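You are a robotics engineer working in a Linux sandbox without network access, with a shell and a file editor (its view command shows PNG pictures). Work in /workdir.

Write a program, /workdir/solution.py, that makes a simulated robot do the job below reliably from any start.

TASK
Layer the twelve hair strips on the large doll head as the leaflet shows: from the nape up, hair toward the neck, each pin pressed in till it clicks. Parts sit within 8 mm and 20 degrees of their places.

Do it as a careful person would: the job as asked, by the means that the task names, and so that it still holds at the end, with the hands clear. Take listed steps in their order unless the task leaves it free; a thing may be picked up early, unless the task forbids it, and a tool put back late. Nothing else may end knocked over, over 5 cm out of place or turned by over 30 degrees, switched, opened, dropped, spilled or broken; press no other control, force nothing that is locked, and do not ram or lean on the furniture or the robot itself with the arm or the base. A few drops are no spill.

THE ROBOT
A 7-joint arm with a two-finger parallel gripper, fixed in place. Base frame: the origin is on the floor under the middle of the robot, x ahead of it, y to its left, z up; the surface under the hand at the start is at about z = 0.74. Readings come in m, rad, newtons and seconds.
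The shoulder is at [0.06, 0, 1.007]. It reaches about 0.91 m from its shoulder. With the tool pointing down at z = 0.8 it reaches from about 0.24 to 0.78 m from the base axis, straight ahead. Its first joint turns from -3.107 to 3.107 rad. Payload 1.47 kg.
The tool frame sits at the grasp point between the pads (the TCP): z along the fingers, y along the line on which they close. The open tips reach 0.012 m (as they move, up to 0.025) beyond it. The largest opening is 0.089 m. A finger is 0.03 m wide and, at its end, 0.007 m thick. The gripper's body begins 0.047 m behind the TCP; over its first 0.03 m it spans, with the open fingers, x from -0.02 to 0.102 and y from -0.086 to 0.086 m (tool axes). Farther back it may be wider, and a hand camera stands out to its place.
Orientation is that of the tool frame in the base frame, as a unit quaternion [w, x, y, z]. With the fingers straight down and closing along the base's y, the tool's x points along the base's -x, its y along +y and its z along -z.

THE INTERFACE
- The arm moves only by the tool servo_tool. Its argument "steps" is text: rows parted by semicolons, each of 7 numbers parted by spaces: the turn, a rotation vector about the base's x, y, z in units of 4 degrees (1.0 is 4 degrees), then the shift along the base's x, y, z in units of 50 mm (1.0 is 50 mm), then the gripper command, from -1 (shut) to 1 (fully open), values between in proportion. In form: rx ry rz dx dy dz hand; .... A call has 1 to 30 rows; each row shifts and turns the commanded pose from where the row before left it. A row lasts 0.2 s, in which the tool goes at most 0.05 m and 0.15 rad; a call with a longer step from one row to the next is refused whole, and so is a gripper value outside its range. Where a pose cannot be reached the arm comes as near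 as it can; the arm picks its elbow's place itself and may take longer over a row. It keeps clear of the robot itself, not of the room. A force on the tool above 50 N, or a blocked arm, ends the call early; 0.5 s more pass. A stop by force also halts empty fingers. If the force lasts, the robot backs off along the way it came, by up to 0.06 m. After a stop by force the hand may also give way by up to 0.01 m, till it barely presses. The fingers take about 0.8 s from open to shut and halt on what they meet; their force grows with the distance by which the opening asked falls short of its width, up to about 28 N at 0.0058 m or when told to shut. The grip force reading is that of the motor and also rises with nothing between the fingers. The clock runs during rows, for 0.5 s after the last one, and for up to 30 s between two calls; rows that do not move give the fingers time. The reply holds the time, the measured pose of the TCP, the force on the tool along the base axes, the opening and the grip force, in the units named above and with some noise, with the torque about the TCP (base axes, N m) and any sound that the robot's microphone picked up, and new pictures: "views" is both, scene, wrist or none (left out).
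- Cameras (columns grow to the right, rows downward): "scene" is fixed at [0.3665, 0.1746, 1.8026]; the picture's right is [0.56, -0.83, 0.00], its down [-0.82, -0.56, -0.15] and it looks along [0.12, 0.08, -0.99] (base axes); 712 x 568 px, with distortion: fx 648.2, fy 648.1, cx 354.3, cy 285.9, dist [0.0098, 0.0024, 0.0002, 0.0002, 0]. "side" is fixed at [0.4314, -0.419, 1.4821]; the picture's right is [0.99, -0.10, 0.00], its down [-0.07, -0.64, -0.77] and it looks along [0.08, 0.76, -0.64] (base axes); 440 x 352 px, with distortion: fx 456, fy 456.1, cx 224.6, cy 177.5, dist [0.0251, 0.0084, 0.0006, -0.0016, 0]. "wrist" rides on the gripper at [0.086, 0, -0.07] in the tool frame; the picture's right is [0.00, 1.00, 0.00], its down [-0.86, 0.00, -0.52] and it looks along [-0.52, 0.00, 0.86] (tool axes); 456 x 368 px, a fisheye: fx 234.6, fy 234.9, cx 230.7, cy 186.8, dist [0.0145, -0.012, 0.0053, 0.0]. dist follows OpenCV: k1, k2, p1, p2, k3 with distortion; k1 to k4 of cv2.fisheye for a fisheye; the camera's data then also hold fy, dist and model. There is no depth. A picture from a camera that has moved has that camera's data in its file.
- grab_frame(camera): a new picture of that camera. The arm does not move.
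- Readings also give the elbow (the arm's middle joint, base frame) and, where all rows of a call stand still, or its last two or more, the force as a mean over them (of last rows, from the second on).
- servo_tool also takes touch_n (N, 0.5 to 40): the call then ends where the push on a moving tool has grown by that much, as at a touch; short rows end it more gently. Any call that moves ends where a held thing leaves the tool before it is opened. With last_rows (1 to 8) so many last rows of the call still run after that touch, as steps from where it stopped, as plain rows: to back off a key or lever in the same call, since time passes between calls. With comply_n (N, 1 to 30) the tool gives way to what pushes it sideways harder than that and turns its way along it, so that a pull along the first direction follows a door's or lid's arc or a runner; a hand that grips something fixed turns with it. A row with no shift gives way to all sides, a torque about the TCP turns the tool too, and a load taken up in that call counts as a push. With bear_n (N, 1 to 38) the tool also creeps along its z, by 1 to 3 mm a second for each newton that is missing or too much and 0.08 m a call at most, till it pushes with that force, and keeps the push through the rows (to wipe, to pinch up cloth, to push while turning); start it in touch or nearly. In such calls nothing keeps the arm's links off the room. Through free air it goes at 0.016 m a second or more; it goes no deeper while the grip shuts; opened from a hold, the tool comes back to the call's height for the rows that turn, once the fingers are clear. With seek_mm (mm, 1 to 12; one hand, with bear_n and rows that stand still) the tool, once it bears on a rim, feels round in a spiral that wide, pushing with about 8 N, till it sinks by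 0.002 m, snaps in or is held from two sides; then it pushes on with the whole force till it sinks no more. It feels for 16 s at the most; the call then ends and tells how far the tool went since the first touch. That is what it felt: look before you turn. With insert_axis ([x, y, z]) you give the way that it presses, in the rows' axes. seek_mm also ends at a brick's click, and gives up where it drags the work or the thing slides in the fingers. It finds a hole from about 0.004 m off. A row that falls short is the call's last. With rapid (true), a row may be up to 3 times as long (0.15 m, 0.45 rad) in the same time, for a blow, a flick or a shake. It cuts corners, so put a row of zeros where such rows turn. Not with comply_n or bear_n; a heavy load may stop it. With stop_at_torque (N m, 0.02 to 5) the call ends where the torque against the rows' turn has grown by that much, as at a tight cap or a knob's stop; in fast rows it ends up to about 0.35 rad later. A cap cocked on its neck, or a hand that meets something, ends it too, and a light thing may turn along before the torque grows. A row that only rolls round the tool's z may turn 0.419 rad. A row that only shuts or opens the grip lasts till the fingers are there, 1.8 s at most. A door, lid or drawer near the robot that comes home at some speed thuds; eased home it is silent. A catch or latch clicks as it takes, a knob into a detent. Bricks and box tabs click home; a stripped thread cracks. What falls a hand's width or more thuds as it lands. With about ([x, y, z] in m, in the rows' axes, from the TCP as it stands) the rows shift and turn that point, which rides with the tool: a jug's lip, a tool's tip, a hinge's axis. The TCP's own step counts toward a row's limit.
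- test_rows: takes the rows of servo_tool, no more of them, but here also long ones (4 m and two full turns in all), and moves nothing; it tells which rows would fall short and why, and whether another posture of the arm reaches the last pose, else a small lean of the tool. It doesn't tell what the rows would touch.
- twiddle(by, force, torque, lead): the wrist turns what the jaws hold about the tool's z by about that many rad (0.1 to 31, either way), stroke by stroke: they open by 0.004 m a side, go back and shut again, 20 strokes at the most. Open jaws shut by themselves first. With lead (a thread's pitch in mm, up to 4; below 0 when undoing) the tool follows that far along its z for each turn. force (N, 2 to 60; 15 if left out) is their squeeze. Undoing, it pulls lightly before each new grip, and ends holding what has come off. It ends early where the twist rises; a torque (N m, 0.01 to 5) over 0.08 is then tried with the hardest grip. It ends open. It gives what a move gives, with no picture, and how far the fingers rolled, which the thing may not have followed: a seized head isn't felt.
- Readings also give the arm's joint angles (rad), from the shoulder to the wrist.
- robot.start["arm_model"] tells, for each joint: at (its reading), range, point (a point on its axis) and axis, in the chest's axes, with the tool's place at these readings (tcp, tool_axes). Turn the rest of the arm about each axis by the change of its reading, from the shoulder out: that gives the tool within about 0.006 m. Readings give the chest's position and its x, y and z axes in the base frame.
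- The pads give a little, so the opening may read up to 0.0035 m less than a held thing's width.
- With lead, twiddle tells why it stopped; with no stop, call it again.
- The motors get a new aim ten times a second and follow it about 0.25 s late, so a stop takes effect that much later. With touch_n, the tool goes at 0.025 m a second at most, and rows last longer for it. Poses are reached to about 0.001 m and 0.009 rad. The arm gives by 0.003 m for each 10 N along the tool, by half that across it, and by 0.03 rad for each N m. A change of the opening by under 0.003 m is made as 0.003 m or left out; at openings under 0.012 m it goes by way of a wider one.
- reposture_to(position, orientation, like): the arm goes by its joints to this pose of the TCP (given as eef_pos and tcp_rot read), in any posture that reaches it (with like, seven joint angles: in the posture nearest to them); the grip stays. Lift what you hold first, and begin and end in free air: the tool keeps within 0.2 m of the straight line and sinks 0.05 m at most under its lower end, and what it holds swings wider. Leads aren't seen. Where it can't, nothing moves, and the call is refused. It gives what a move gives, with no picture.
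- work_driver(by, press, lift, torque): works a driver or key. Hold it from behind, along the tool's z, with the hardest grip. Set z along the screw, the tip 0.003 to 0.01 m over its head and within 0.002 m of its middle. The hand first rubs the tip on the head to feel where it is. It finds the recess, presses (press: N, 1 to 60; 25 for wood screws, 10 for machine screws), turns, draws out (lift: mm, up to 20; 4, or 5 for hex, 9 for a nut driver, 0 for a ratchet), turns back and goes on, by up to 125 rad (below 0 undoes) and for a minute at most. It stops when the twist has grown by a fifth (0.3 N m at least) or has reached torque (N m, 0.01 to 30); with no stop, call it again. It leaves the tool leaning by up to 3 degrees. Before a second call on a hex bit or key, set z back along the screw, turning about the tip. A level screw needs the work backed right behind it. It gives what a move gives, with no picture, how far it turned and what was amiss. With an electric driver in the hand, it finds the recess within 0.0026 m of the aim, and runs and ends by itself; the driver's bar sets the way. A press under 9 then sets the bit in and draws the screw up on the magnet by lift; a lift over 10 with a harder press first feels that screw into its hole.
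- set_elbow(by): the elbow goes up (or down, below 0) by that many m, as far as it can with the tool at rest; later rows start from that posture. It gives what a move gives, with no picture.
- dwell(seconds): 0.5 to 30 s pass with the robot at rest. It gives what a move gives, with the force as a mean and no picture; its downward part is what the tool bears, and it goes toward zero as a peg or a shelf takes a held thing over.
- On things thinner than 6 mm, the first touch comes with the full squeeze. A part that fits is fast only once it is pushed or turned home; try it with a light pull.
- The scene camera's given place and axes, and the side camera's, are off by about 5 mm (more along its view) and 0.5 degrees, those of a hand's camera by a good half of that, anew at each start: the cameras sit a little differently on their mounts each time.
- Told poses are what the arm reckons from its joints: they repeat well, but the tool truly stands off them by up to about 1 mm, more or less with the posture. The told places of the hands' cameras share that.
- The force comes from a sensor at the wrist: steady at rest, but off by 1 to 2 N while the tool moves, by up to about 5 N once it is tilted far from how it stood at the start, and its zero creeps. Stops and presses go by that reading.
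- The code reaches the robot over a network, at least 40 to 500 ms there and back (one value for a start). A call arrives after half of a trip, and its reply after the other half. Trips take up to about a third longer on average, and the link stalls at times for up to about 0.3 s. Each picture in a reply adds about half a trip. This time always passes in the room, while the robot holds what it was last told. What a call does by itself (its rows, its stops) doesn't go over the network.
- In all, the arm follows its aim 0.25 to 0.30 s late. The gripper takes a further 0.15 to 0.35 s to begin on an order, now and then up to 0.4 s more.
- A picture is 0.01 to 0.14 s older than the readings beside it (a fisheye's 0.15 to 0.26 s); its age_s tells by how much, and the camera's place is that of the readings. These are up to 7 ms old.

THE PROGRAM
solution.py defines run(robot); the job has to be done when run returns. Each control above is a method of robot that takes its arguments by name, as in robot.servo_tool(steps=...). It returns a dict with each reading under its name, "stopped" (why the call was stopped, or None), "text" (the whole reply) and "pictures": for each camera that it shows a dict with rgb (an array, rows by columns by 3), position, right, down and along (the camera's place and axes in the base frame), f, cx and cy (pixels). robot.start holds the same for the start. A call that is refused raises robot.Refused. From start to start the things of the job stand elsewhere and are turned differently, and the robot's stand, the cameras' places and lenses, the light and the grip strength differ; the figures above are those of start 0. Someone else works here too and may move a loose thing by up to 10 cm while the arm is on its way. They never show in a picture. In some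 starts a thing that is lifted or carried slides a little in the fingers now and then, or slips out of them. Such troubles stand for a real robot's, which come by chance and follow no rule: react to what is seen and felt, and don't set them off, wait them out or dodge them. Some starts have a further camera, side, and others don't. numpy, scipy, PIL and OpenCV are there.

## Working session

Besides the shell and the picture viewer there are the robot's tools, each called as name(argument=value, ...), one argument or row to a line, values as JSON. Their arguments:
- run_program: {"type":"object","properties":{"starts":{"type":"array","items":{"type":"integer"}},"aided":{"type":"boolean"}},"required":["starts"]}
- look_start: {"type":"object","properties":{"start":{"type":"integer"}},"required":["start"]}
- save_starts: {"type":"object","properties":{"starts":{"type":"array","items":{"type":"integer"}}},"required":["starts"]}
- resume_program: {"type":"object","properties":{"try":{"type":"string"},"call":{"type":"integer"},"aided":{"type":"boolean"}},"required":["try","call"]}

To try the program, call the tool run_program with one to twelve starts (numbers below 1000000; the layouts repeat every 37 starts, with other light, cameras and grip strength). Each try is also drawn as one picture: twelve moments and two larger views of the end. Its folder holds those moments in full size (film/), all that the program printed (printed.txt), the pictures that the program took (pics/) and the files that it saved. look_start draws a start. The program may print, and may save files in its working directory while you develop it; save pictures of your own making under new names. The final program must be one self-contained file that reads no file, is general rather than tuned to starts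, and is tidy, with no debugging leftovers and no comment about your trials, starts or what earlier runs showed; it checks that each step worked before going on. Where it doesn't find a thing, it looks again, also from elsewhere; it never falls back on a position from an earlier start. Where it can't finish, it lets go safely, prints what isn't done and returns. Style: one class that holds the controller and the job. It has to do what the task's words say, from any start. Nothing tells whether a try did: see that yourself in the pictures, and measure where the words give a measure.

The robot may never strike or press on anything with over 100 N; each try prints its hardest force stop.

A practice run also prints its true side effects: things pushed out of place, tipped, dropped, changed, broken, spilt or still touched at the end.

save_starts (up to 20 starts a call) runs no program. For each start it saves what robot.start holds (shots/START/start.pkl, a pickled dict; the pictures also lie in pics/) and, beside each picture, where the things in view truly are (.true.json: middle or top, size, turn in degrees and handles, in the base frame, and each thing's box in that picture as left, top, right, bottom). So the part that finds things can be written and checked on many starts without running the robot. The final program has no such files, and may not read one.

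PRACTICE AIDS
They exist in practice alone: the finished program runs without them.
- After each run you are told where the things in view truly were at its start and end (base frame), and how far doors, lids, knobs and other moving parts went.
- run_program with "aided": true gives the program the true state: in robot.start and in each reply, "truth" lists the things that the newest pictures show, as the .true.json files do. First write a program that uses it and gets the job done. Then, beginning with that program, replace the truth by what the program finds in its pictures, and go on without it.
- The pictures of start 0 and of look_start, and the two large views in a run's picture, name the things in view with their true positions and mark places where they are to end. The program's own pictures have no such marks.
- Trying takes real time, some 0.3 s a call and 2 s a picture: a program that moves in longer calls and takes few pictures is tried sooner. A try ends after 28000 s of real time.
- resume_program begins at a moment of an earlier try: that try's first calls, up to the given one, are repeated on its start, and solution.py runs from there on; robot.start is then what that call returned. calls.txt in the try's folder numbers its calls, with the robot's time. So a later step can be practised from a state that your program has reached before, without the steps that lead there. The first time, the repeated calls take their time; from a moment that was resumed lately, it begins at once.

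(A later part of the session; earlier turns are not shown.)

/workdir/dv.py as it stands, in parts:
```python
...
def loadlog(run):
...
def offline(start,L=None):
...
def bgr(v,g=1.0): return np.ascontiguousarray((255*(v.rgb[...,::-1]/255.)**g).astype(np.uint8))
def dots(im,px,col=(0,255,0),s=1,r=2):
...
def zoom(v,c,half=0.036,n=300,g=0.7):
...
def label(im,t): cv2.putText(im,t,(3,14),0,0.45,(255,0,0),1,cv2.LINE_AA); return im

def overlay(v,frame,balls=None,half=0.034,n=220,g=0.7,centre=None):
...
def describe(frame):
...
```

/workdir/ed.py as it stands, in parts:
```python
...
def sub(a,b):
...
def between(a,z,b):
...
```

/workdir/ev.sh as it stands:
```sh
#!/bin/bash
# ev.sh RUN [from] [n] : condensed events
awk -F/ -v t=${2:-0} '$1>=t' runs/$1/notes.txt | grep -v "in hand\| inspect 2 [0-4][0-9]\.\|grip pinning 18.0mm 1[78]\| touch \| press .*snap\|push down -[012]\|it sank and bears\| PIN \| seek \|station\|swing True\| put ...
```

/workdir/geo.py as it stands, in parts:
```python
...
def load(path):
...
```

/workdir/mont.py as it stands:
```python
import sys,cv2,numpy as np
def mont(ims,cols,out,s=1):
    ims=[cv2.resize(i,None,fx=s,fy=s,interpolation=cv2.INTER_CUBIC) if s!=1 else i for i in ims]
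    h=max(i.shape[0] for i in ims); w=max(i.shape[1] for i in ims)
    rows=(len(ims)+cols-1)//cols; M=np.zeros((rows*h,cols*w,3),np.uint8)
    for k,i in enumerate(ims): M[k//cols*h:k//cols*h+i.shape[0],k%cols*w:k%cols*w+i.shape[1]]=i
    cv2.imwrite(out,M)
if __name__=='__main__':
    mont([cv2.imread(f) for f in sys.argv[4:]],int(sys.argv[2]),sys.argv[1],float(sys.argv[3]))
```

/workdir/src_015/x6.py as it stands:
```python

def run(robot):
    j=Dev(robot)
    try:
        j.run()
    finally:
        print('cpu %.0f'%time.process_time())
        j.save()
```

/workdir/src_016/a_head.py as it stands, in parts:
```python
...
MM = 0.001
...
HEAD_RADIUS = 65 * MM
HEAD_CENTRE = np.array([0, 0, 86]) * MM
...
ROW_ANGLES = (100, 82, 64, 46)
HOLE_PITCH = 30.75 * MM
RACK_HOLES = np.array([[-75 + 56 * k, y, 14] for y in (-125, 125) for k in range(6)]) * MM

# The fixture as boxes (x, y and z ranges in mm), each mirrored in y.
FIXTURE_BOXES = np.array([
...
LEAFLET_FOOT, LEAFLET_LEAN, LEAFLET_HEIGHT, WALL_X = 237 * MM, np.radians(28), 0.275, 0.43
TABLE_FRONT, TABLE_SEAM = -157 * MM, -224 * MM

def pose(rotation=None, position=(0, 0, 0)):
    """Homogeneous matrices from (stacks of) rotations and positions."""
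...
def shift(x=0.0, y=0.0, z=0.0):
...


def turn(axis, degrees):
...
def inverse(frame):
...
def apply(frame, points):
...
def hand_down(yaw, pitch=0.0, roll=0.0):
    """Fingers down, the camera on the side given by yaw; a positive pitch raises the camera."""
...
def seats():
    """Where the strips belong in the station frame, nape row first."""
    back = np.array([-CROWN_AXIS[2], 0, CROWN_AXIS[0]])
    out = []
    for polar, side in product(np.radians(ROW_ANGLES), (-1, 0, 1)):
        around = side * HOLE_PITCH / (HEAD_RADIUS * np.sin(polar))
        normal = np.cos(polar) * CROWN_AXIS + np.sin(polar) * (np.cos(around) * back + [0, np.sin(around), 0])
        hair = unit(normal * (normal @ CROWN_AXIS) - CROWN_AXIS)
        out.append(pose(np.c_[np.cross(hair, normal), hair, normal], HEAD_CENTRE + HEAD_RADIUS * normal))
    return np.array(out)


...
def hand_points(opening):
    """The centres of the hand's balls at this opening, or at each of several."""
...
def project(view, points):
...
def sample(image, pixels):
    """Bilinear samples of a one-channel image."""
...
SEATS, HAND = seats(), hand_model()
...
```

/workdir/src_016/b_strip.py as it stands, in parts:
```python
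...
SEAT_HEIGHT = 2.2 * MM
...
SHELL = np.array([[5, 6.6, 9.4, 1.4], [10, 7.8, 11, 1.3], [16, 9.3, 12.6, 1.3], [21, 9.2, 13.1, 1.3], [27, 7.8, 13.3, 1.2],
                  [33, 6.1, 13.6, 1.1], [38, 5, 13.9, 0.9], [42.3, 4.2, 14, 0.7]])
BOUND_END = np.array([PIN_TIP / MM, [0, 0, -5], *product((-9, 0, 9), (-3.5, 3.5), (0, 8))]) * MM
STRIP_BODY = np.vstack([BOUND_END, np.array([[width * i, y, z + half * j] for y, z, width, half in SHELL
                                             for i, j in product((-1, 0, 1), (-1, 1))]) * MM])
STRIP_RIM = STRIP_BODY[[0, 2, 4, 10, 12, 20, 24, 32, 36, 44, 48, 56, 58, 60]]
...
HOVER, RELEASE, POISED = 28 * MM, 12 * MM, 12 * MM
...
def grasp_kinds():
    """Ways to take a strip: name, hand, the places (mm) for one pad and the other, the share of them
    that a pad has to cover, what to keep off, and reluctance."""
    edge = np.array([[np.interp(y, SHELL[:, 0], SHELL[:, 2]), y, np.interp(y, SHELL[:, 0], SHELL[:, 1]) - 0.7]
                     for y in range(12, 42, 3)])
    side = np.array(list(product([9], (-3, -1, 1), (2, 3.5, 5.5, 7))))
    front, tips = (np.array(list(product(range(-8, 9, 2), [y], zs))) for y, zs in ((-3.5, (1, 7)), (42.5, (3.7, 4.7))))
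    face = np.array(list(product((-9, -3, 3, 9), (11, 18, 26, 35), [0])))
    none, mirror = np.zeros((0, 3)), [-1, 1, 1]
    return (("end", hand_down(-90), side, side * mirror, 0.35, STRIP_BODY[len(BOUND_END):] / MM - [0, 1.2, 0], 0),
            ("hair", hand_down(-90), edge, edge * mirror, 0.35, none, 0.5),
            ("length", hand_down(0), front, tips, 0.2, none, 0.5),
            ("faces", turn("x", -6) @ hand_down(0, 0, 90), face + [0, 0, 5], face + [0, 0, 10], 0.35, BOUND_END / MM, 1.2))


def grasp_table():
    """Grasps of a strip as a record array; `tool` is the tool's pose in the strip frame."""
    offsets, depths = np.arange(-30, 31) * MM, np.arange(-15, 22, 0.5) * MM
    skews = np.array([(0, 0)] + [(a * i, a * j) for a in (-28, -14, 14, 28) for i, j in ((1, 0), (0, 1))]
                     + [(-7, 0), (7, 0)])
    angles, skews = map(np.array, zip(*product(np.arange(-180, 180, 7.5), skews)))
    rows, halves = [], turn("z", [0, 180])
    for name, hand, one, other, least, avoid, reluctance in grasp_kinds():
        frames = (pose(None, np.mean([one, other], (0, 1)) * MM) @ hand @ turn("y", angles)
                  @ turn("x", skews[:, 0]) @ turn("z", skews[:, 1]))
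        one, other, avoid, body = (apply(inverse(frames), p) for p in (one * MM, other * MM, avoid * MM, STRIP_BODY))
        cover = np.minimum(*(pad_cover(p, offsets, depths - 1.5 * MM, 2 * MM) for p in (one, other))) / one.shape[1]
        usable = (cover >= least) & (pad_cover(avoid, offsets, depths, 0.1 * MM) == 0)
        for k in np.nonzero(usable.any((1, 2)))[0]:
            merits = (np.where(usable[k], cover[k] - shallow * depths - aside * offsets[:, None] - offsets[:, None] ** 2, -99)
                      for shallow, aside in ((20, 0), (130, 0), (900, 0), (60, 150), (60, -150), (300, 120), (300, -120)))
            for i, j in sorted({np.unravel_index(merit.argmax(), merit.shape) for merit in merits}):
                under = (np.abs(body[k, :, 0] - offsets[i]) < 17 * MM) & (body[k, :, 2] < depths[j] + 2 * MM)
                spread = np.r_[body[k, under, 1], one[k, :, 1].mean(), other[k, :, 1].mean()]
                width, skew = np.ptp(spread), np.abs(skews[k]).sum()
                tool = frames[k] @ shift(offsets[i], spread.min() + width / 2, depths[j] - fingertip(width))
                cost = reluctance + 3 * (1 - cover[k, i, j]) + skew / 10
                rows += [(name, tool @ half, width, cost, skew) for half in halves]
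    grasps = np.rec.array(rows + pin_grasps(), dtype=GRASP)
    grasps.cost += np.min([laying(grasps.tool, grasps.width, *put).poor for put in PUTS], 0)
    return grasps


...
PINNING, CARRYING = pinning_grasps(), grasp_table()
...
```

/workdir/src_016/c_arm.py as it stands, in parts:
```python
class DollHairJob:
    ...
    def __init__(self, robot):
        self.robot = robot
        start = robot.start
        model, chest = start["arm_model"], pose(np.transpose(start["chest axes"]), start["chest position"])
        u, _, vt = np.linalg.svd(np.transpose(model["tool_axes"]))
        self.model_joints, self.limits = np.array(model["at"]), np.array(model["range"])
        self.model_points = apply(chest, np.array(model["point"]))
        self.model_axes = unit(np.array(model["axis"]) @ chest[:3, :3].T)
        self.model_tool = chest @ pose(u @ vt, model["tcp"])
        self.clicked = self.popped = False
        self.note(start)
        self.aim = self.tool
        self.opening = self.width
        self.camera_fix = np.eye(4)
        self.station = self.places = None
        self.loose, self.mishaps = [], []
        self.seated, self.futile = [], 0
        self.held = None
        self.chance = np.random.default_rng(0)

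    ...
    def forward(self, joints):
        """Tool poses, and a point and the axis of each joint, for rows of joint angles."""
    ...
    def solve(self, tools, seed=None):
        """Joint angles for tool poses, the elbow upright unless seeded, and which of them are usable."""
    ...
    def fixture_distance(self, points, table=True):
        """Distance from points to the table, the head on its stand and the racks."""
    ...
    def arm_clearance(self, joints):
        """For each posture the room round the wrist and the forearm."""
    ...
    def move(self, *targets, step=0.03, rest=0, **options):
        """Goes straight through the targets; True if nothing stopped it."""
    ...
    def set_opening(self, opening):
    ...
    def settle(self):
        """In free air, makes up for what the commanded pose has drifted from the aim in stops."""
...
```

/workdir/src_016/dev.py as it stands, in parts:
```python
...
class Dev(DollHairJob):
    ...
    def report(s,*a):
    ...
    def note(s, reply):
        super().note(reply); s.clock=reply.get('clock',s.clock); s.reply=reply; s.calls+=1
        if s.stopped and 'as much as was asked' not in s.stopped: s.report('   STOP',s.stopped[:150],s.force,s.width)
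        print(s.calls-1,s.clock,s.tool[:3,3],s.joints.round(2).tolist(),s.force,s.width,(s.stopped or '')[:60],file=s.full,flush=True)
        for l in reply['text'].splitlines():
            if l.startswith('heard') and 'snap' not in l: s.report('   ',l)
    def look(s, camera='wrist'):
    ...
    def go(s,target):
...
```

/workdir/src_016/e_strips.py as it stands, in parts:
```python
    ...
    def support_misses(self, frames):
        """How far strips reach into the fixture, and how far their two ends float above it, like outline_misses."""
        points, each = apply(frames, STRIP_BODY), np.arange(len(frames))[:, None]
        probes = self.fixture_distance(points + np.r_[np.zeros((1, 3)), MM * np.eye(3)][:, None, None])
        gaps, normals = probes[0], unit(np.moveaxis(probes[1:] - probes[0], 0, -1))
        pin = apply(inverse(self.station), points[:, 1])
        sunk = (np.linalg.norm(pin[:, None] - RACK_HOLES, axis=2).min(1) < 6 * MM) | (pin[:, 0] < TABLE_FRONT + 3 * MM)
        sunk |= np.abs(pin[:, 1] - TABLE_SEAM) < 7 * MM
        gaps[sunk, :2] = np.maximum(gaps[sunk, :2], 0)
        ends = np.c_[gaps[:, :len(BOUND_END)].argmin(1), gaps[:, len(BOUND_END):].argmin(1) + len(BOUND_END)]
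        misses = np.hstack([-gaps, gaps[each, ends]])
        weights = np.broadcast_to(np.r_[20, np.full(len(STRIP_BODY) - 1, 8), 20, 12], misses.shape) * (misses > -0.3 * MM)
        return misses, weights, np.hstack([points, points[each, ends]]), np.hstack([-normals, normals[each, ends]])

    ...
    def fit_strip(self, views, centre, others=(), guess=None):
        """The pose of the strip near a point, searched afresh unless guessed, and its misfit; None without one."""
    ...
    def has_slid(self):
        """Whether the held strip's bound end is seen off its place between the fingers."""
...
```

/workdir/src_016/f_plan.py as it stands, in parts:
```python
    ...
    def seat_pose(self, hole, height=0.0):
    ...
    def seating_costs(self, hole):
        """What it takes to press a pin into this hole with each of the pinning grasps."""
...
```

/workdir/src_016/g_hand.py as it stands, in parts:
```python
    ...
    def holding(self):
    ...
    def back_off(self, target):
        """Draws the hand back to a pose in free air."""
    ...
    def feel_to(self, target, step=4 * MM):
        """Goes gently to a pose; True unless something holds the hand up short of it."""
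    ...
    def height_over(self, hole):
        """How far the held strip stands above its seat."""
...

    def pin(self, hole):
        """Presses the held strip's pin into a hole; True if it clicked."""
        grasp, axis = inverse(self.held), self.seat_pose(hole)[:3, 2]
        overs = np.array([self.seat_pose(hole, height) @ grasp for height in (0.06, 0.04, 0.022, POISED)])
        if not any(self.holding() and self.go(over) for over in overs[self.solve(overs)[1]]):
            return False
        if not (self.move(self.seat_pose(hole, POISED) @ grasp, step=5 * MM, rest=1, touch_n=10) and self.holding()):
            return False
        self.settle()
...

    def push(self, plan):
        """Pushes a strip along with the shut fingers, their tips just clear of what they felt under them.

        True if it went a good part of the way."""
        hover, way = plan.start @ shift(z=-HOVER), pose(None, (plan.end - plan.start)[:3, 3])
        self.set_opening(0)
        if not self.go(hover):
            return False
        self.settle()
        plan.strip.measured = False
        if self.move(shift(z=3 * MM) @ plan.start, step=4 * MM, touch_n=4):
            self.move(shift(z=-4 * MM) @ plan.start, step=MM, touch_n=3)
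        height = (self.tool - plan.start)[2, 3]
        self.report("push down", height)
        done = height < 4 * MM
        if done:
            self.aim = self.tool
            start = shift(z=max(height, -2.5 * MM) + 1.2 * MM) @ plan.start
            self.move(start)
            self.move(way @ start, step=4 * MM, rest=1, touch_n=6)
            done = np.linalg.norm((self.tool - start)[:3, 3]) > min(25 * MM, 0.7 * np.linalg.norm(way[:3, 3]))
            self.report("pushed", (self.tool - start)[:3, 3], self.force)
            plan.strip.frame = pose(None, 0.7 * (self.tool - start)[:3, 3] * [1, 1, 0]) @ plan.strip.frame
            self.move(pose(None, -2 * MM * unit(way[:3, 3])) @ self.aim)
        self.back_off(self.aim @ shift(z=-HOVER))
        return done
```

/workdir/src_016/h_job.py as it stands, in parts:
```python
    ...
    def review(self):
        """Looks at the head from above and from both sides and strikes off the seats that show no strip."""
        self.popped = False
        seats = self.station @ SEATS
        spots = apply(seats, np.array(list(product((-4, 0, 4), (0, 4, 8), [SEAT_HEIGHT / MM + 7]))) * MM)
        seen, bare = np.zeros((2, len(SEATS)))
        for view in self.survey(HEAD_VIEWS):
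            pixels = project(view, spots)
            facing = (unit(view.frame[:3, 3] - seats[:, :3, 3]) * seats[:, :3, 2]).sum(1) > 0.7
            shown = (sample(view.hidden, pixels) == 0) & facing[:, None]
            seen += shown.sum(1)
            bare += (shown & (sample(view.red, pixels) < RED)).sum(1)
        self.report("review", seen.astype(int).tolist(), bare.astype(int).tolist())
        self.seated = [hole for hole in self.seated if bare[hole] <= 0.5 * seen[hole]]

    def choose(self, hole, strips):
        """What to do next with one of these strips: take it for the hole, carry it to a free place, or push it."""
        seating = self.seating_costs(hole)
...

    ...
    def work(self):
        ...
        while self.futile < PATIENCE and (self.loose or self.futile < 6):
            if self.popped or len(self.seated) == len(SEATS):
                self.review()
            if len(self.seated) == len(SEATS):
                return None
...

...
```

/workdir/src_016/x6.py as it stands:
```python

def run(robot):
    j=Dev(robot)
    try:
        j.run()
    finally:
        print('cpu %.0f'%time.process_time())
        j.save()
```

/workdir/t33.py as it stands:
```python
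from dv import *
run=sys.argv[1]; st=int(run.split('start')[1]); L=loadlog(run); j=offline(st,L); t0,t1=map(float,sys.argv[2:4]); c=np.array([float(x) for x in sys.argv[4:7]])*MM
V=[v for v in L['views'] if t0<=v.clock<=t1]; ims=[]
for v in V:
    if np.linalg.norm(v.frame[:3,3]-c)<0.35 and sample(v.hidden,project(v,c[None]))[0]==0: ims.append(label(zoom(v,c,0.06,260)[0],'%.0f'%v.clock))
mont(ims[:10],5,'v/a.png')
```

```bash
cd /workdir; ls runs/016_start108 | head -20; sed -n '90,96p' runs/016_start108/calls.txt | cut -c1-300; for f in runs/0{09,10,11,12,13,14,15,16}*/notes.txt; do n=$(grep -c " review " $f); [ $n -gt 1 ] && { echo "$f"; grep -B4 " review " $f | grep "press\|heard\|review\|seek" | head -n -2 | cut -c1-130; }; done 2>/dev/null | head -60
```

```text
calls.txt
film
film.png
full.txt
log.pkl
notes.txt
pics
printed.txt
solution.py
90 221.8 s servo_tool
91 223.5 s servo_tool
92 225.1 s servo_tool
93 226.6 s servo_tool
94 228.6 s servo_tool
95 230.0 s servo_tool
96 231.7 s servo_tool
runs/016_start104/notes.txt
200/94 seek 0.2mm ['the tool went since the first touch: [0.0022, 0.0038, -0.0037]']
203/96 press -1.0mm [6.3 10.2 17.4] snap
229/116 review [0, 18, 0, 9, 27, 18, 18, 27, 18, 0, 27, 0] [0, 0, 0, 9, 27, 18, 18, 27, 18, 0, 27, 0]
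runs/016_start108/notes.txt
225/92 press -0.6mm [3.5 2.9 22.3] snap
227/93     heard: pop
258/111 review [0, 18, 0, 18, 27, 18, 18, 27, 27, 0, 27, 0] [0, 0, 0, 18, 27, 18, 18, 27, 27, 0, 27, 0]
467/216 press -1.5mm [0.8 4.7 13.1] snap
489/229 review [0, 27, 0, 27, 27, 27, 27, 27, 27, 9, 27, 9] [0, 0, 0, 0, 0, 27, 27, 27, 27, 9, 27, 9]
```

```bash
cd /workdir; cat > t47.py <<'EOF'
from dv import *
ims=[]
for run,t0,t1 in (('016_start108',200,260),('016_start104',170,230)):
    L=loadlog(run); S=L['station']; c=apply(S@SEATS[1]@shift(y=0.014),np.zeros((1,3)))[0]; n=0
    for v in L['views']:
        if t0<=v.clock<=t1 and n<4:
            im,pr=zoom(v,c,0.055,380,0.8); n+=1
            for k in (0,1): dots(im,pr(apply(S@SEATS[k]@shift(z=SEAT_HEIGHT),STRIP_RIM)),r=1)
            ims.append(label(im,'%s %.0f'%(run,v.clock)))
mont(ims,4,'v/a.png')
EOF
OMP_NUM_THREADS=1 python t47.py
```

```text
(no output)
```

View /workdir/v/a.png

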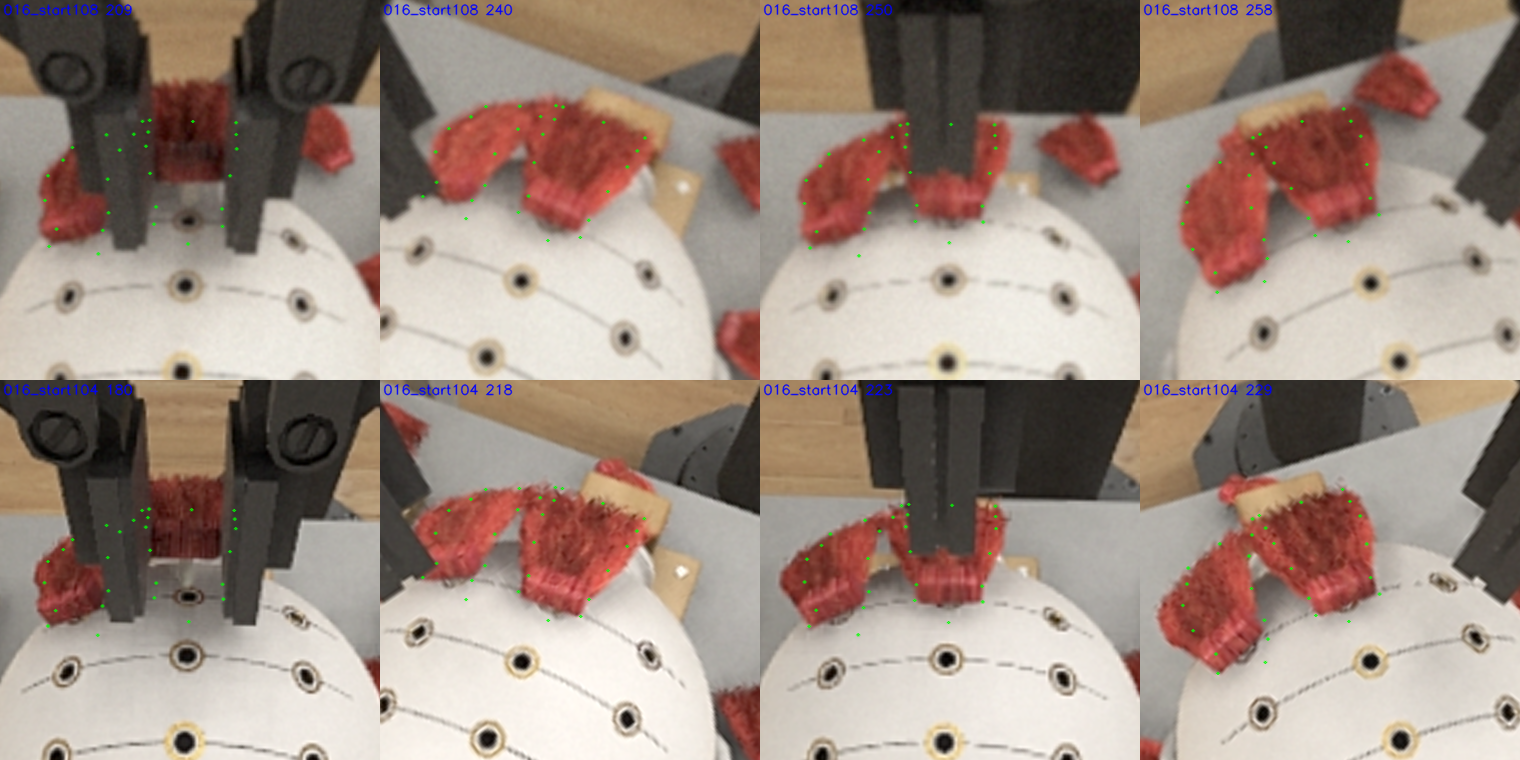

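```bash
cd /workdir; ./ev.sh 016_start105 500 60; echo; ./ev.sh 016_start96 780 70
```

```text
521/311 pushed [-31.7 -55.9 -0.1] [-0.3 1.0 -0.1]
534/321 inspect 2 61.2 <469.6 339.9 750.8 y-174 t73> <471.8 318.3 747.4 y-168 t45>
542/325 inspect 3 71.0 <469.2 340.0 750.7 y-175 t72> <471.8 318.3 747.4 y-168 t45>
542/325   nearby <469.2 340.0 750.7 y-175 t72> 71.4
552/330 inspect 4 60.8 <469.0 340.0 750.7 y-173 t72> <471.8 318.3 747.4 y-168 t45>
552/330 CARRY at [12, -190, 11] hair 37 tilt 72 hand -5,-5 cost 3.3 length
582/347 put t18
665/399 CARRY at [-104, 92, 4] hair -170 tilt 18 hand 8,6 cost 6.2 hair skew 28
686/407    STOP stopped in row 1: the held thing left the tool; the coanded pose is now the measured one [1.1 
686/407 grip hair 36.1 0.0
709/424 CARRY at [127, -181, 14] hair 44 tilt 44 hand 3,19 cost 2.9 length
742/441 put t18
830/499 PUSH at [-100, -69, 4] hair -174 tilt 18 hand -28,24 cost -1.1 z1 [-17.0, -10.0]
849/506 pushed [-6.0 -19.0 -0.1] [-0.6 2.2 0.4]
873/519 PUSH at [201, -90, 8] hair -49 tilt 46 hand 0,14 cost -2.5 z15 [-52.0, 30.0]
894/527 pushed [-58.5 -14.3 1.9] [-0.1 2.3 3.2]
974/579 CARRY at [-113, -76, 4] hair -167 tilt 18 hand -11,14 cost 3.5 end skew 14
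995/587    STOP the held thing left the tool; the coanded pose is now the measured one [0.5 1.0 0.3] 0.0
995/587    swing False [0.89, 0.67, -0.01, 1.59, -0.07, 0.64, -1.43] [0.874, 0.66, 0.012, 1.595, -0.14, 0.658,
995/587    go failed [0.472, 0.505, 0.801] [0.49, 0.508, 0.827] [0.874, 0.66, 0.012, 1.595, -0.14, 0.658, -1.3
1039/622 search 3 9 [29, 35, 40]
1060/628 CARRY at [-104, 94, 4] hair -174 tilt 17 fails 1 hand 8,6 cost 8.7 hair skew 28
1076/634 grip hair 36.1 7.7
1078/635    STOP stopped in row 5: the held thing left the tool; the coanded pose is now the measured one [-0.
1095/650 CARRY at [-25, -99, 11] hair -87 tilt 3 hand -36,-3 cost 2.5 hair
1211/725 PUSH at [206, -55, 11] hair 173 tilt 172 hand -28,12 cost -2.9 z1 [-46.0, 46.0]
1237/735 pushed [-65.0 0.2 0.4] [-0.7 1.9 0.6]
1252/746 CARRY at [206, -54, 12] hair 165 tilt 171 hand 0,4 cost 13.2 hair
1274/757 put t172
1290/767 CARRY at [134, -60, 11] hair 90 tilt 172 hand -43,-4 cost 6.3 pin
1321/782 put t18
1405/837 CARRY at [-105, 90, 4] hair -177 tilt 17 fails 2 hand -8,-6 cost 7.3 hair skew 28
1424/843    STOP stopped in row 1: the force on the tool passed its limit at 50 N 
1424/843 grip hair 36.1 0.0
1447/854 CARRY at [-106, 98, 4] hair -176 tilt 17 fails 3 hand 39,-3 cost 7.5 hair
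1562/919 review [0, 27, 0, 27, 27, 27, 27, 27, 27, 0, 27, 9] [0, 0, 0, 0, 0, 0, 0, 0, 0, 0, 0, 0]

861/488 inspect 2 inf None <498.2 146.7 743.8 y-14 t18>
866/492 inspect 3 281.1 <518.0 140.2 750.1 y155 t74> <498.2 146.7 743.8 y-14 t18>
866/492   nearby <517.9 140.1 750.1 y154 t74> 279.7
877/498 inspect 4 298.4 <516.0 140.7 749.0 y153 t64> <498.2 146.7 743.8 y-14 t18>
877/498   nearby <516.1 140.7 749.1 y153 t65> 299.2
931/533 search 2 10 [29, 269]
950/541 inspect 2 189.2 <528.0 129.3 751.8 y64 t84> <518.4 141.0 749.8 y153 t71>
956/545 inspect 3 235.2 <516.6 141.5 748.8 y155 t63> <518.4 141.0 749.8 y153 t71>
956/545   nearby <516.6 141.4 748.8 y156 t63> 236.4
964/549 inspect 4 256.7 <516.2 141.3 749.0 y155 t64> <518.4 141.0 749.8 y153 t71>
964/549   nearby <516.2 141.3 749.0 y155 t64> 256.4
1014/582 search 2 10 [28, 241]
1033/592 CARRY at [-53, 173, 11] hair -42 tilt 8 hand -3,-7 cost 2.6 hair
1143/648 inspect 2 192.2 <527.8 129.2 751.8 y62 t84> <517.5 140.5 749.9 y156 t70>
1148/652 inspect 3 231.5 <516.6 141.6 748.9 y155 t63> <517.5 140.5 749.9 y156 t70>
1148/652   nearby <517.0 141.6 748.7 y154 t61> 234.1
1155/656 inspect 4 256.2 <516.2 141.4 749.1 y155 t64> <517.5 140.5 749.9 y156 t70>
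1155/656   nearby <516.2 141.3 749.0 y155 t64> 256.2
1195/682 search 1 11 [245]
1227/693 inspect 2 254.9 <516.6 140.5 747.9 y161 t63> <517.2 141.6 749.5 y155 t67>
1234/697 inspect 3 301.9 <515.6 140.0 748.2 y162 t65> <517.2 141.6 749.5 y155 t67>
1234/697   nearby <515.6 139.9 748.2 y162 t65> 302.7
1243/701 inspect 4 283.9 <517.2 140.2 748.3 y156 t64> <517.2 141.6 749.5 y155 t67>
1243/701   nearby <517.2 140.2 748.4 y155 t64> 286.6
1287/732 search 1 11 [263]
1323/745 inspect 2 188.2 <528.0 129.4 752.0 y56 t85> <515.5 141.3 749.2 y154 t64>
1328/749 inspect 3 234.8 <516.4 141.5 748.7 y156 t62> <515.5 141.3 749.2 y154 t64>
1328/749   nearby <516.5 141.6 748.8 y156 t63> 236.6
1336/753 inspect 4 257.5 <516.0 141.2 748.9 y155 t63> <515.5 141.3 749.2 y154 t64>
1336/753   nearby <516.0 141.2 749.0 y155 t64> 257.9
1378/785 search 1 11 [278]
1406/796 inspect 2 256.2 <516.7 141.0 749.0 y158 t68> <517.1 141.6 749.7 y154 t69>
1413/799 inspect 3 287.6 <515.8 140.1 749.3 y155 t68> <517.1 141.6 749.7 y154 t69>
1413/799   nearby <515.9 140.3 749.2 y156 t68> 287.5
1424/805 inspect 4 284.1 <516.8 140.3 748.8 y157 t67> <517.1 141.6 749.7 y154 t69>
1424/805   nearby <516.8 140.3 748.8 y157 t67> 283.1
1462/834 search 1 11 [227]
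1486/839 inspect 2 214.2 <525.2 130.1 753.7 y14 t94> <524.8 133.2 755.7 y-21 t114>
1492/844 inspect 3 267.2 <525.7 129.4 755.3 y-9 t106> <524.8 133.2 755.7 y-21 t114>
1492/844   nearby <525.9 129.5 755.2 y-8 t105> 263.6
1500/848 inspect 4 286.2 <515.7 140.7 748.7 y159 t64> <524.8 133.2 755.7 y-21 t114>
1500/848 CARRY at [4, -213, 9] hair 12 tilt 64 fails 6 hand 12,6 cost 3.9 length
1521/853 grip length 46.0 21.3
1536/864 put t18
1613/917 review [0, 27, 0, 18, 27, 18, 27, 27, 27, 9, 27, 9] [0, 0, 0, 0, 0, 0, 0, 0, 0, 0, 0, 0]
```

```bash
cd /workdir; cat > t48.py <<'EOF'
from dv import *
edge=np.array([[s*w,y,z+j*h] for y,z,w,h in SHELL for s in (-1,1) for j in (-1,1)])*MM
def dense():
    ys=np.arange(5,42.4,1.0); P=[]
    for y in ys:
        z,w,h=(np.interp(y,SHELL[:,0],SHELL[:,k]) for k in (1,2,3))
        P+=[[t*w,y,z+j*h] for t in np.linspace(-1,1,21) for j in (-1,1)]
    return np.vstack([np.array(P)*MM,BOUND_END[2:]])
D=dense(); up=shift(z=SEAT_HEIGHT)
def gap(a,b): 
    d,i=cKDTree(apply(a,D)).query(apply(b,D)); return d.min()*1e3, (D[d.argmin()]*1e3).round().tolist()
for row in range(4):
    for sp in (0,3,5,7):
        a=SEATS[3*row]@up@turn('z',sp); b=SEATS[3*row+1]@up
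        print(row,sp,'side gap %.1f'%gap(b,a)[0],gap(b,a)[1],'tip y %.1f'%(apply(a,np.array([[0,.042,.004]]))[0,1]*1e3), '' if row==0 else 'over lower: %.1f %s'%gap(SEATS[3*row-3]@up@turn('z',sp),a))
EOF
OMP_NUM_THREADS=1 python t48.py
```

```text
0 0 side gap 2.5 [14.0, 42.0, 4.0] tip y -29.0 
0 3 side gap 4.7 [14.0, 41.0, 4.0] tip y -31.0 
0 5 side gap 6.1 [14.0, 41.0, 4.0] tip y -32.3 
0 7 side gap 7.5 [14.0, 40.0, 4.0] tip y -33.6 
1 0 side gap 8.7 [14.0, 42.0, 4.0] tip y -35.1 over lower: 2.1 [11.0, 40.0, 4.0]
1 3 side gap 10.9 [14.0, 38.0, 4.0] tip y -37.1 over lower: 2.0 [-11.0, 40.0, 4.0]
1 5 side gap 12.2 [14.0, 38.0, 4.0] tip y -38.3 over lower: 1.8 [-11.0, 39.0, 4.0]
1 7 side gap 13.5 [14.0, 36.0, 4.0] tip y -39.6 over lower: 1.7 [-10.0, 39.0, 4.0]
2 0 side gap 13.2 [9.0, -4.0, 0.0] tip y -41.4 over lower: 1.6 [-8.0, 40.0, 4.0]
2 3 side gap 13.1 [9.0, -4.0, 0.0] tip y -43.3 over lower: 1.5 [-7.0, 39.0, 4.0]
2 5 side gap 13.1 [9.0, -4.0, 0.0] tip y -44.5 over lower: 1.3 [-7.0, 39.0, 4.0]
2 7 side gap 13.1 [9.0, -4.0, 0.0] tip y -45.8 over lower: 1.1 [-6.0, 39.0, 4.0]
3 0 side gap 12.6 [9.0, -4.0, 0.0] tip y -49.1 over lower: 1.3 [-3.0, 40.0, 4.0]
3 3 side gap 12.6 [9.0, -4.0, 0.0] tip y -50.9 over lower: 1.1 [-1.0, 40.0, 4.0]
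3 5 side gap 12.6 [9.0, -4.0, 0.0] tip y -52.0 over lower: 1.0 [0.0, 39.0, 4.0]
3 7 side gap 12.6 [9.0, -4.0, 0.0] tip y -53.1 over lower: 0.8 [0.0, 39.0, 4.0]
```

```bash
cd /workdir; OMP_NUM_THREADS=1 python t33.py 016_start96 855 965 520 136 750; ./ev.sh 016_start96 600 12 | head -8; cat > t49.py <<'EOF'
from dv import *
import re,glob
for run in sys.argv[1:]:
    run=run.split('/')[-1]
    st=int(run.split('start')[1]); P=pickle.load(open(f'runs/{run}/log.pkl','rb')); j=offline(st); j.station=P['station']
    rows=[]
    for l in open(f'runs/{run}/full.txt'):
        m=re.match(r'(\d+) ([\d.]+) \[(.*?)\] \[(.*?)\] \[(.*?)\] ([\d.e-]+)',l)
        if m: rows.append((int(m[1]),float(m[2]),np.array(m[3].split(),float),np.array(eval('['+m[4]+']')),np.array(m[5].split(),float),float(m[6])))
    q=np.array([r[3] for r in rows]); T=j.forward(q)[0]; T[:,:3,3]=[r[2] for r in rows]
    pts=apply(T,hand_points(np.array([r[5] for r in rows]))); p=apply(inverse(j.station),pts.reshape(-1,3)).reshape(pts.shape)
    leaf=np.maximum((LEAFLET_FOOT-p[...,0])*np.cos(LEAFLET_LEAN)+p[...,2]*np.sin(LEAFLET_LEAN),p[...,2]-LEAFLET_HEIGHT)-HAND[:,3]
    arm=j.arm_clearance(q)
    print(run,[(r[0],round(r[1]),round(leaf[k].min()*1e3),(HAND[leaf[k].argmin(),:4]*1e3).round().astype(int).tolist(),round(arm[k]*1e3),r[4].round(1).tolist()) for k,r in enumerate(rows) if leaf[k].min()<0.008][:30])
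EOF
OMP_NUM_THREADS=1 python t49.py 016_start105
```

```text
676/395 PUSH at [80, -197, 4] hair -149 tilt 18 hand 0,0 cost -1.2 z1 [-120.0, 0.0]
708/407 pushed [-84.4 -84.4 0.5] [-0.7 1.6 2.4]
736/427 CARRY at [-105, 75, 4] hair 174 tilt 18 hand 18,13 cost 3.8 end skew 14
861/488 inspect 2 inf None <498.2 146.7 743.8 y-14 t18>
866/492 inspect 3 281.1 <518.0 140.2 750.1 y155 t74> <498.2 146.7 743.8 y-14 t18>
866/492   nearby <517.9 140.1 750.1 y154 t74> 279.7
877/498 inspect 4 298.4 <516.0 140.7 749.0 y153 t64> <498.2 146.7 743.8 y-14 t18>
877/498   nearby <516.1 140.7 749.1 y153 t65> 299.2
016_start105 [(524, 887, 4, [15, 7, 0, 0], 95, [0.2, 1.2, 0.0]), (525, 889, 2, [15, 7, 0, 0], 93, [-0.2, 1.5, 0.4]), (526, 890, 2, [15, 7, 0, 0], 93, [-0.3, 1.5, 0.3])]
```

View /workdir/v/a.png

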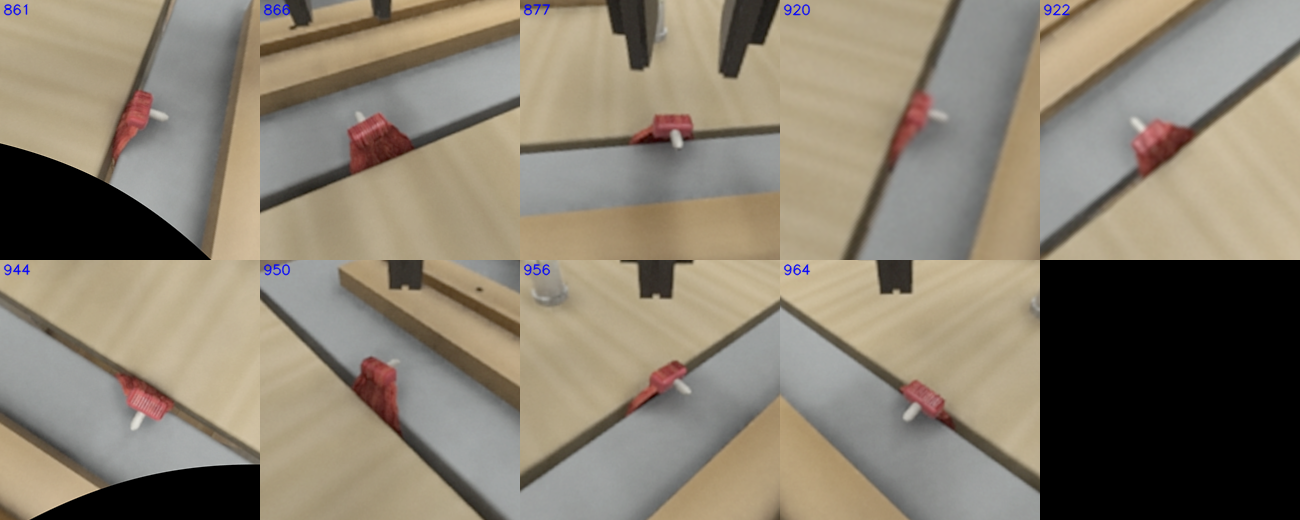

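```bash
cd /workdir; cat > t50.py <<'EOF'
import glob,re,collections
S=collections.defaultdict(collections.Counter)
for f in sorted(glob.glob('runs/01[2-9]*/notes.txt')+glob.glob('runs/02*/notes.txt')):
    cur=None
    for l in open(f).read().splitlines()+['0/0 PIN end']:
        w=l.split()
        if w[1] in('CARRY','PIN','PUSH','inspect','search','review') and cur:
            S[cur['k']][cur['r']]+=1; cur=None
        if w[1]=='CARRY': cur=dict(k=(w[-3],int(w[-1])),r='nothing',t=None)
        elif w[1]=='PIN' and len(w)>3: cur=dict(k=('pinning',0),r='nothing',t=None)
        elif cur:
            if w[1]=='grip':
                cur['t']=float(w[0].split('/')[0]); a,b=float(w[3][:-2]),float(w[4][:-2])
                if cur['r']=='nothing': cur['r']='miss' 
                cur['odd']=abs(a-b)>3
            elif 'blocked' in l and w[1]=='pick': cur['r']='blocked'
            elif 'left the tool' in l: cur['r']='early' if cur['t'] is None or float(w[0].split('/')[0])-cur['t']<6 else 'slip'
            elif 'passed its limit' in l: cur['r']='FORCE'
            elif w[1] in('put','press') and cur['r']=='miss': cur['r']='ok~' if cur['odd'] else 'ok'
for k in sorted(S): print(k,dict(S[k]))
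EOF
python t50.py
cat > t51.py <<'EOF'
from dv import *
ims=[]
for run in ('016_start96','016_start105','016_start95','016_start103'):
    L=loadlog(run); S=L['station']; u,w=np.meshgrid(np.arange(-150,150,0.5),np.arange(-200,-250,-0.25)); P=apply(S,np.stack([u,w,0*u],-1).reshape(-1,3)*MM).reshape(u.shape+(3,))
    def sc(v):
        e=apply(inverse(S),v.frame[None,:3,3])[0]; return abs(e[1]+0.224)/e[2]+2*sample(v.hidden,project(v,P[100,::30])).mean()
    v=min([v for v in L['views'] if v.fisheye],key=sc); uv=project(v,P).astype(np.float32); im=cv2.remap(bgr(v),uv[...,0],uv[...,1],cv2.INTER_CUBIC)
    g=np.median(im.mean(2)[:,150:450],1); print(run,apply(inverse(S),v.frame[None,:3,3])[0].round(3),[(y,int(a)) for y,a in zip(w[64:136:4,0],g[64:136:4])])
EOF
OMP_NUM_THREADS=1 python t51.py | sed 's/np.float64//g'
```

```text
('end', 0) {'ok': 69, 'FORCE': 2, 'ok~': 1, 'early': 1, 'blocked': 3, 'slip': 2}
('end', 7) {'ok': 25, 'slip': 1}
('end', 14) {'ok': 28, 'slip': 3, 'early': 1, 'miss': 2}
('end', 28) {'early': 1, 'ok': 6}
('faces', 14) {'ok~': 1}
('hair', 0) {'ok': 63, 'slip': 1}
('hair', 7) {'ok': 5}
('hair', 14) {'ok~': 1, 'blocked': 5, 'miss': 1, 'ok': 1}
('hair', 28) {'early': 2, 'FORCE': 1, 'ok~': 1}
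('length', 0) {'ok~': 87, 'FORCE': 5, 'early': 5, 'ok': 53, 'slip': 2, 'nothing': 1}
('length', 7) {'ok': 42, 'blocked': 4, 'ok~': 1, 'early': 1}
('length', 14) {'ok': 2, 'ok~': 1, 'early': 2}
('pin', 0) {'ok': 22, 'slip': 1}
('pinning', 0) {'ok': 559, 'blocked': 4, 'early': 5, 'slip': 1}
016_start96 [-0.014 -0.225  0.223] [((-216.0), 135), ((-217.0), 136), ((-218.0), 137), ((-219.0), 135), ((-220.0), 125), ((-221.0), 104), ((-222.0), 75), ((-223.0), 61), ((-224.0), 57), ((-225.0), 57), ((-226.0), 56), ((-227.0), 67), ((-228.0), 102), ((-229.0), 135), ((-230.0), 149), ((-231.0), 150), ((-232.0), 149), ((-233.0), 150)]
016_start105 [-0.019 -0.225  0.225] [((-216.0), 131), ((-217.0), 130), ((-218.0), 131), ((-219.0), 132), ((-220.0), 125), ((-221.0), 103), ((-222.0), 72), ((-223.0), 57), ((-224.0), 58), ((-225.0), 57), ((-226.0), 55), ((-227.0), 59), ((-228.0), 91), ((-229.0), 127), ((-230.0), 142), ((-231.0), 142), ((-232.0), 142), ((-233.0), 143)]
016_start95 [-0.024 -0.224  0.222] [((-216.0), 149), ((-217.0), 149), ((-218.0), 150), ((-219.0), 150), ((-220.0), 144), ((-221.0), 117), ((-222.0), 77), ((-223.0), 56), ((-224.0), 57), ((-225.0), 57), ((-226.0), 54), ((-227.0), 59), ((-228.0), 100), ((-229.0), 148), ((-230.0), 162), ((-231.0), 160), ((-232.0), 159), ((-233.0), 160)]
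016_start103 [-0.028 -0.213  0.221] [((-216.0), 123), ((-217.0), 124), ((-218.0), 124), ((-219.0), 124), ((-220.0), 119), ((-221.0), 104), ((-222.0), 79), ((-223.0), 58), ((-224.0), 53), ((-225.0), 54), ((-226.0), 53), ((-227.0), 54), ((-228.0), 75), ((-229.0), 107), ((-230.0), 128), ((-231.0), 134), ((-232.0), 135), ((-233.0), 134)]
```

```bash
cd /workdir; python - <<'EOF'
from ed import *
# splay
sub("HOLE_PITCH = 30.75 * MM\n","HOLE_PITCH = 30.75 * MM\n# Degrees by which each row's outer strips are turned outward: at the nape the tips of their hair all but touch.\nROW_SPLAYS = (5, 0, 0, 0)\n")
sub("for polar, side in product(np.radians(ROW_ANGLES), (-1, 0, 1)):","for (polar, splay), side in product(zip(np.radians(ROW_ANGLES), ROW_SPLAYS), (-1, 0, 1)):")
sub("""        out.append(pose(np.c_[np.cross(hair, normal), hair, normal], HEAD_CENTRE + HEAD_RADIUS * normal))
""","""        seat = pose(np.c_[np.cross(hair, normal), hair, normal], HEAD_CENTRE + HEAD_RADIUS * normal)
        out.append(seat @ turn("z", -side * splay))
""")
# skewed grasps only by the bound end
sub("""        for k in np.nonzero(usable.any((1, 2)))[0]:""","""        for k in np.flatnonzero(usable.any((1, 2)) & (np.abs(skews).sum(1) <= most_skew)):""")
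sub("for name, hand, one, other, least, avoid, reluctance in grasp_kinds():","for name, hand, one, other, least, avoid, most_skew, reluctance in grasp_kinds():")
sub("that a pad has to cover, what to keep off, and reluctance.","that a pad has to cover, what to keep off, how far askew the hand may be, and reluctance.")
between("""    return (("end", hand_down(-90), side,""","\n\ndef grasp_table","""    hair, bound_end = STRIP_BODY[len(BOUND_END):] / MM - [0, 1.2, 0], BOUND_END / MM
    return (("end", hand_down(-90), side, side * mirror, 0.35, hair, 28, 0),
            ("hair", hand_down(-90), edge, edge * mirror, 0.35, none, 7, 0.5),
            ("length", hand_down(0), front, tips, 0.2, none, 14, 0.5),
            ("faces", turn("x", -6) @ hand_down(0, 0, 90), face + [0, 0, 5], face + [0, 0, 10], 0.35, bound_end, 28, 1.2))
""")
# the gap between the tables
sub("TABLE_FRONT, TABLE_SEAM = -157 * MM, -224 * MM","TABLE_FRONT, TABLE_SEAM, SEAM_WIDTH = -157 * MM, -224.5 * MM, 7.5 * MM")
sub("""        probes = self.fixture_distance(points + np.r_[np.zeros((1, 3)), MM * np.eye(3)][:, None, None])
""","""        probes = points + np.r_[np.zeros((1, 3)), MM * np.eye(3)][:, None, None]
        _, y, z = np.moveaxis(apply(inverse(self.station), probes), -1, 0)
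        table = np.maximum(z, SEAM_WIDTH / 2 - np.abs(y - TABLE_SEAM))
        probes = np.minimum(self.fixture_distance(probes, table=False), table)
""")
# pressing and mending
between("    def pin(self, hole):","    def push(self, plan):",'''    def press(self, hole, free):
        """Pushes the held strip down its hole till it clicks or the force is up, then eases off."""
        axis = self.seat_pose(hole)[:3, 2]
        while not self.clicked and (self.force - free) @ axis < 30 and self.height_over(hole) > -4 * MM:
            self.move(pose(None, -2 * MM * axis) @ self.aim, step=MM, rest=1)
        self.report("press", self.height_over(hole), (self.force - free) @ self.seat_pose(hole)[:3, :3], "snap" if self.clicked else "NO CLICK")
        self.move(pose(None, ((self.tool - self.aim)[:3, 3] @ axis) * axis) @ self.aim, rest=1)

    def leave_seated(self, hole):
        self.held = None
        self.set_opening(25 * MM)
        self.back_off(self.aim @ shift(z=-HOVER))
        self.seated.append(hole)

    def pin(self, hole):
        """Presses the held strip's pin into a hole; True if it clicked and was left there."""
        grasp, axis = inverse(self.held), self.seat_pose(hole)[:3, 2]
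        overs = np.array([self.seat_pose(hole, height) @ grasp for height in (0.06, 0.04, 0.022, POISED)])
        if not any(self.holding() and self.go(over) for over in overs[self.solve(overs)[1]]):
            return False
        if not (self.move(overs[-1], step=5 * MM, rest=1, touch_n=10) and self.holding()):
            return False
        self.settle()
        if self.futile < 3 and self.has_slid():
            return False
        self.clicked, free = False, self.force
        self.move(self.seat_pose(hole, -4 * MM) @ grasp, step=1.2 * MM, touch_n=3)
        self.report("touch", self.height_over(hole), (self.force - free) @ self.seat_pose(hole)[:3, :3])
        if self.height_over(hole) > 5 * MM:
            self.move(self.aim, rest=2, bear_n=12, seek_mm=4, insert_axis=(-axis).tolist())
            self.report("seek", self.height_over(hole), [l for l in self.reply["text"].splitlines() if "since" in l])
            self.aim = self.tool
        self.press(hole, free)
        # A pop means that this strip has levered another loose, which has to be pressed home first.
        if not self.clicked or (self.popped and self.futile < 8):
            self.move(pose(None, POISED * axis) @ self.aim, step=1.5 * MM, rest=1)
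            self.report("drawn out", self.height_over(hole), self.force - free, self.width)
            if self.holding() or not self.clicked:
                self.back_off(overs[-1])
                return False
        self.leave_seated(hole)
        return True

    def press_again(self, hole):
        """Takes a seated strip by its bound end and presses it home, in case it is loose in its hole."""
        self.seated.remove(hole)
        costs = self.seating_costs(hole)
        self.seated.append(hole)
        grasp = PINNING.tool[costs.argmin()]
        tool = self.seat_pose(hole, 1.5 * MM) @ grasp
        self.set_opening(25 * MM)
        if not (np.isfinite(costs.min()) and self.go(tool @ shift(z=-HOVER))):
            return
        self.settle()
        self.seated.remove(hole)
        self.clicked, free = False, self.force
        if self.feel_to(tool):
            self.set_opening(0)
            self.held = inverse(grasp)
            self.report("again", hole, self.width, (self.force - free) @ self.seat_pose(hole)[:3, :3])
            self.press(hole, free)
        self.leave_seated(hole)

''')
sub("""        self.popped = False
        seats = self.station @ SEATS
""","""        seats = self.station @ SEATS
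""")
sub("""    def choose(self, hole, strips):""",'''    def mend(self):
        """After a pop, sees which strips are still on the head and presses home again those that lie uppermost."""
        for _ in range(3):
            if self.popped:
                self.popped = False
                self.review()
                for hole in sorted(self.seated):
                    if hole + 3 not in self.seated:
                        self.press_again(hole)

    def choose(self, hole, strips):''')
sub("""            if self.popped or len(self.seated) == len(SEATS):
                self.review()
""","""            self.mend()
            if len(self.seated) == len(SEATS):
                self.review()
""")
sub("if l.startswith('heard') and 'snap' not in l:","if l.startswith('heard') and ('snap' not in l or 'pop' in l or l.count('snap')>1):")
EOF
./mk.sh src/dev.py src/x6.py; cat src/x5.py; cat > t52.py <<'EOF'
from dv import *
L=loadlog('016_start96'); j=offline(96,L); ims=[]
print(apply(SEATS[[0,2]],np.array([[0,.042,.006]]))[:,0]*1e3, len(CARRYING))
for t0,t1 in ((855,880),(940,965),(1215,1245)):
    V=[v for v in L['views'] if t0<=v.clock<=t1]
    for n in (2,4):
        f,m=j.fit_strip(V[:n],np.array([.518,.138,.75])); print(n,m,describe(f),(inverse(j.station)@f)[:3,1].round(2))
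    ims+=[overlay(v,f) for v in V[:4]]
    j.report=lambda *a:None; st=SimpleNamespace(frame=f,failures=0,pushes=0,measured=True); j.loose=[st]; p=j.choose(11,[st]); print(p.grasp if p.grasp is None else (p.grasp.name,p.grasp.skew,p.grasp.width),p.cost)
mont(ims,6,'v/a.png')
EOF
OMP_NUM_THREADS=1 python t52.py
```

```text
def run(robot):
    j=Dev(robot); rng=np.random.default_rng(1)
    try:
        j.locate_station(); j.tag='survey'
        views=j.survey(SURVEY); j.report('calib',j.calibrate(views),j.station[:3,3].round(4).tolist())
        j.loose=[SimpleNamespace(frame=f,measured=False) for f in j.find_strips(views)]; j.report(len(j.loose)); j.tag=''
        order=sorted(j.loose,key=lambda s:-j.openness(s.frame,j.other_strips(s)))
        for st in order[:6]:
            p=j.best_drag(st)
            if not p: j.report('no drag',st.frame); continue
            if not j.inspect(st,p.start): continue
            p=j.best_drag(st)
            if not p: j.report('no drag',st.frame); continue
            j.report('DRAG',(apply(inverse(j.station)@st.frame,STRIP_MIDDLE)[0]*1e3).round().tolist(),'tilt %.0f'%np.degrees(np.arccos(st.frame[2,2])),'lean %.0f %.0f'%(np.degrees(np.arcsin(p.start[2,0])),np.degrees(np.arcsin(p.start[2,1]))),'way',(p.end-p.start)[:3,3],'in strip',(p.end-p.start)[:3,3]@st.frame[:3,:3],float(p.gain))
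            before=st.frame; j.drag(p); 
            if not j.inspect(st,p.end): st.frame=before; j.inspect(st,p.end)
            j.report('MOVED',(apply(st.frame,STRIP_MIDDLE)-apply(before,STRIP_MIDDLE))[0],'turned %.0f tilt %.0f'%(angle_between(before,st.frame),np.degrees(np.arccos(st.frame[2,2]))))
    finally: j.save()
[[-67.5611 -32.2003 120.6935]
 [-67.5611  32.2003 120.6935]] 13810
2 156.98340270394735 [509.4 128.0 734.3] yaw 23.7 tilt 83.9 [-0.94  0.05 -0.35]
4 174.10056968751985 [526.1 132.7 745.2] yaw 291.9 tilt 112.9 [ 0.98 -0.01 -0.18]
(np.str_('pin'), np.float64(0.0), np.float64(0.004)) 6.4855759930567265
2 171.6792960846214 [525.8 128.3 749.2] yaw 0.7 tilt 102.7 [ 0.93 -0.15  0.34]
4 173.39597485626285 [516.6 120.3 742.2] yaw 130.0 tilt 101.6 [-1.   -0.05  0.03]
(np.str_('length'), np.float64(0.0), np.float64(0.04600000000000001)) 6.88931804724954
2 159.14128174161112 [517.9 139.6 741.1] yaw 124.5 tilt 73.0 [ 0.99  0.12 -0.1 ]
4 174.18118961952896 [525.3 129.1 742.3] yaw 319.1 tilt 102.2 [ 1.   -0.06  0.03]
(np.str_('length'), np.float64(0.0), np.float64(0.04600000000000001)) 6.839626526054051
```

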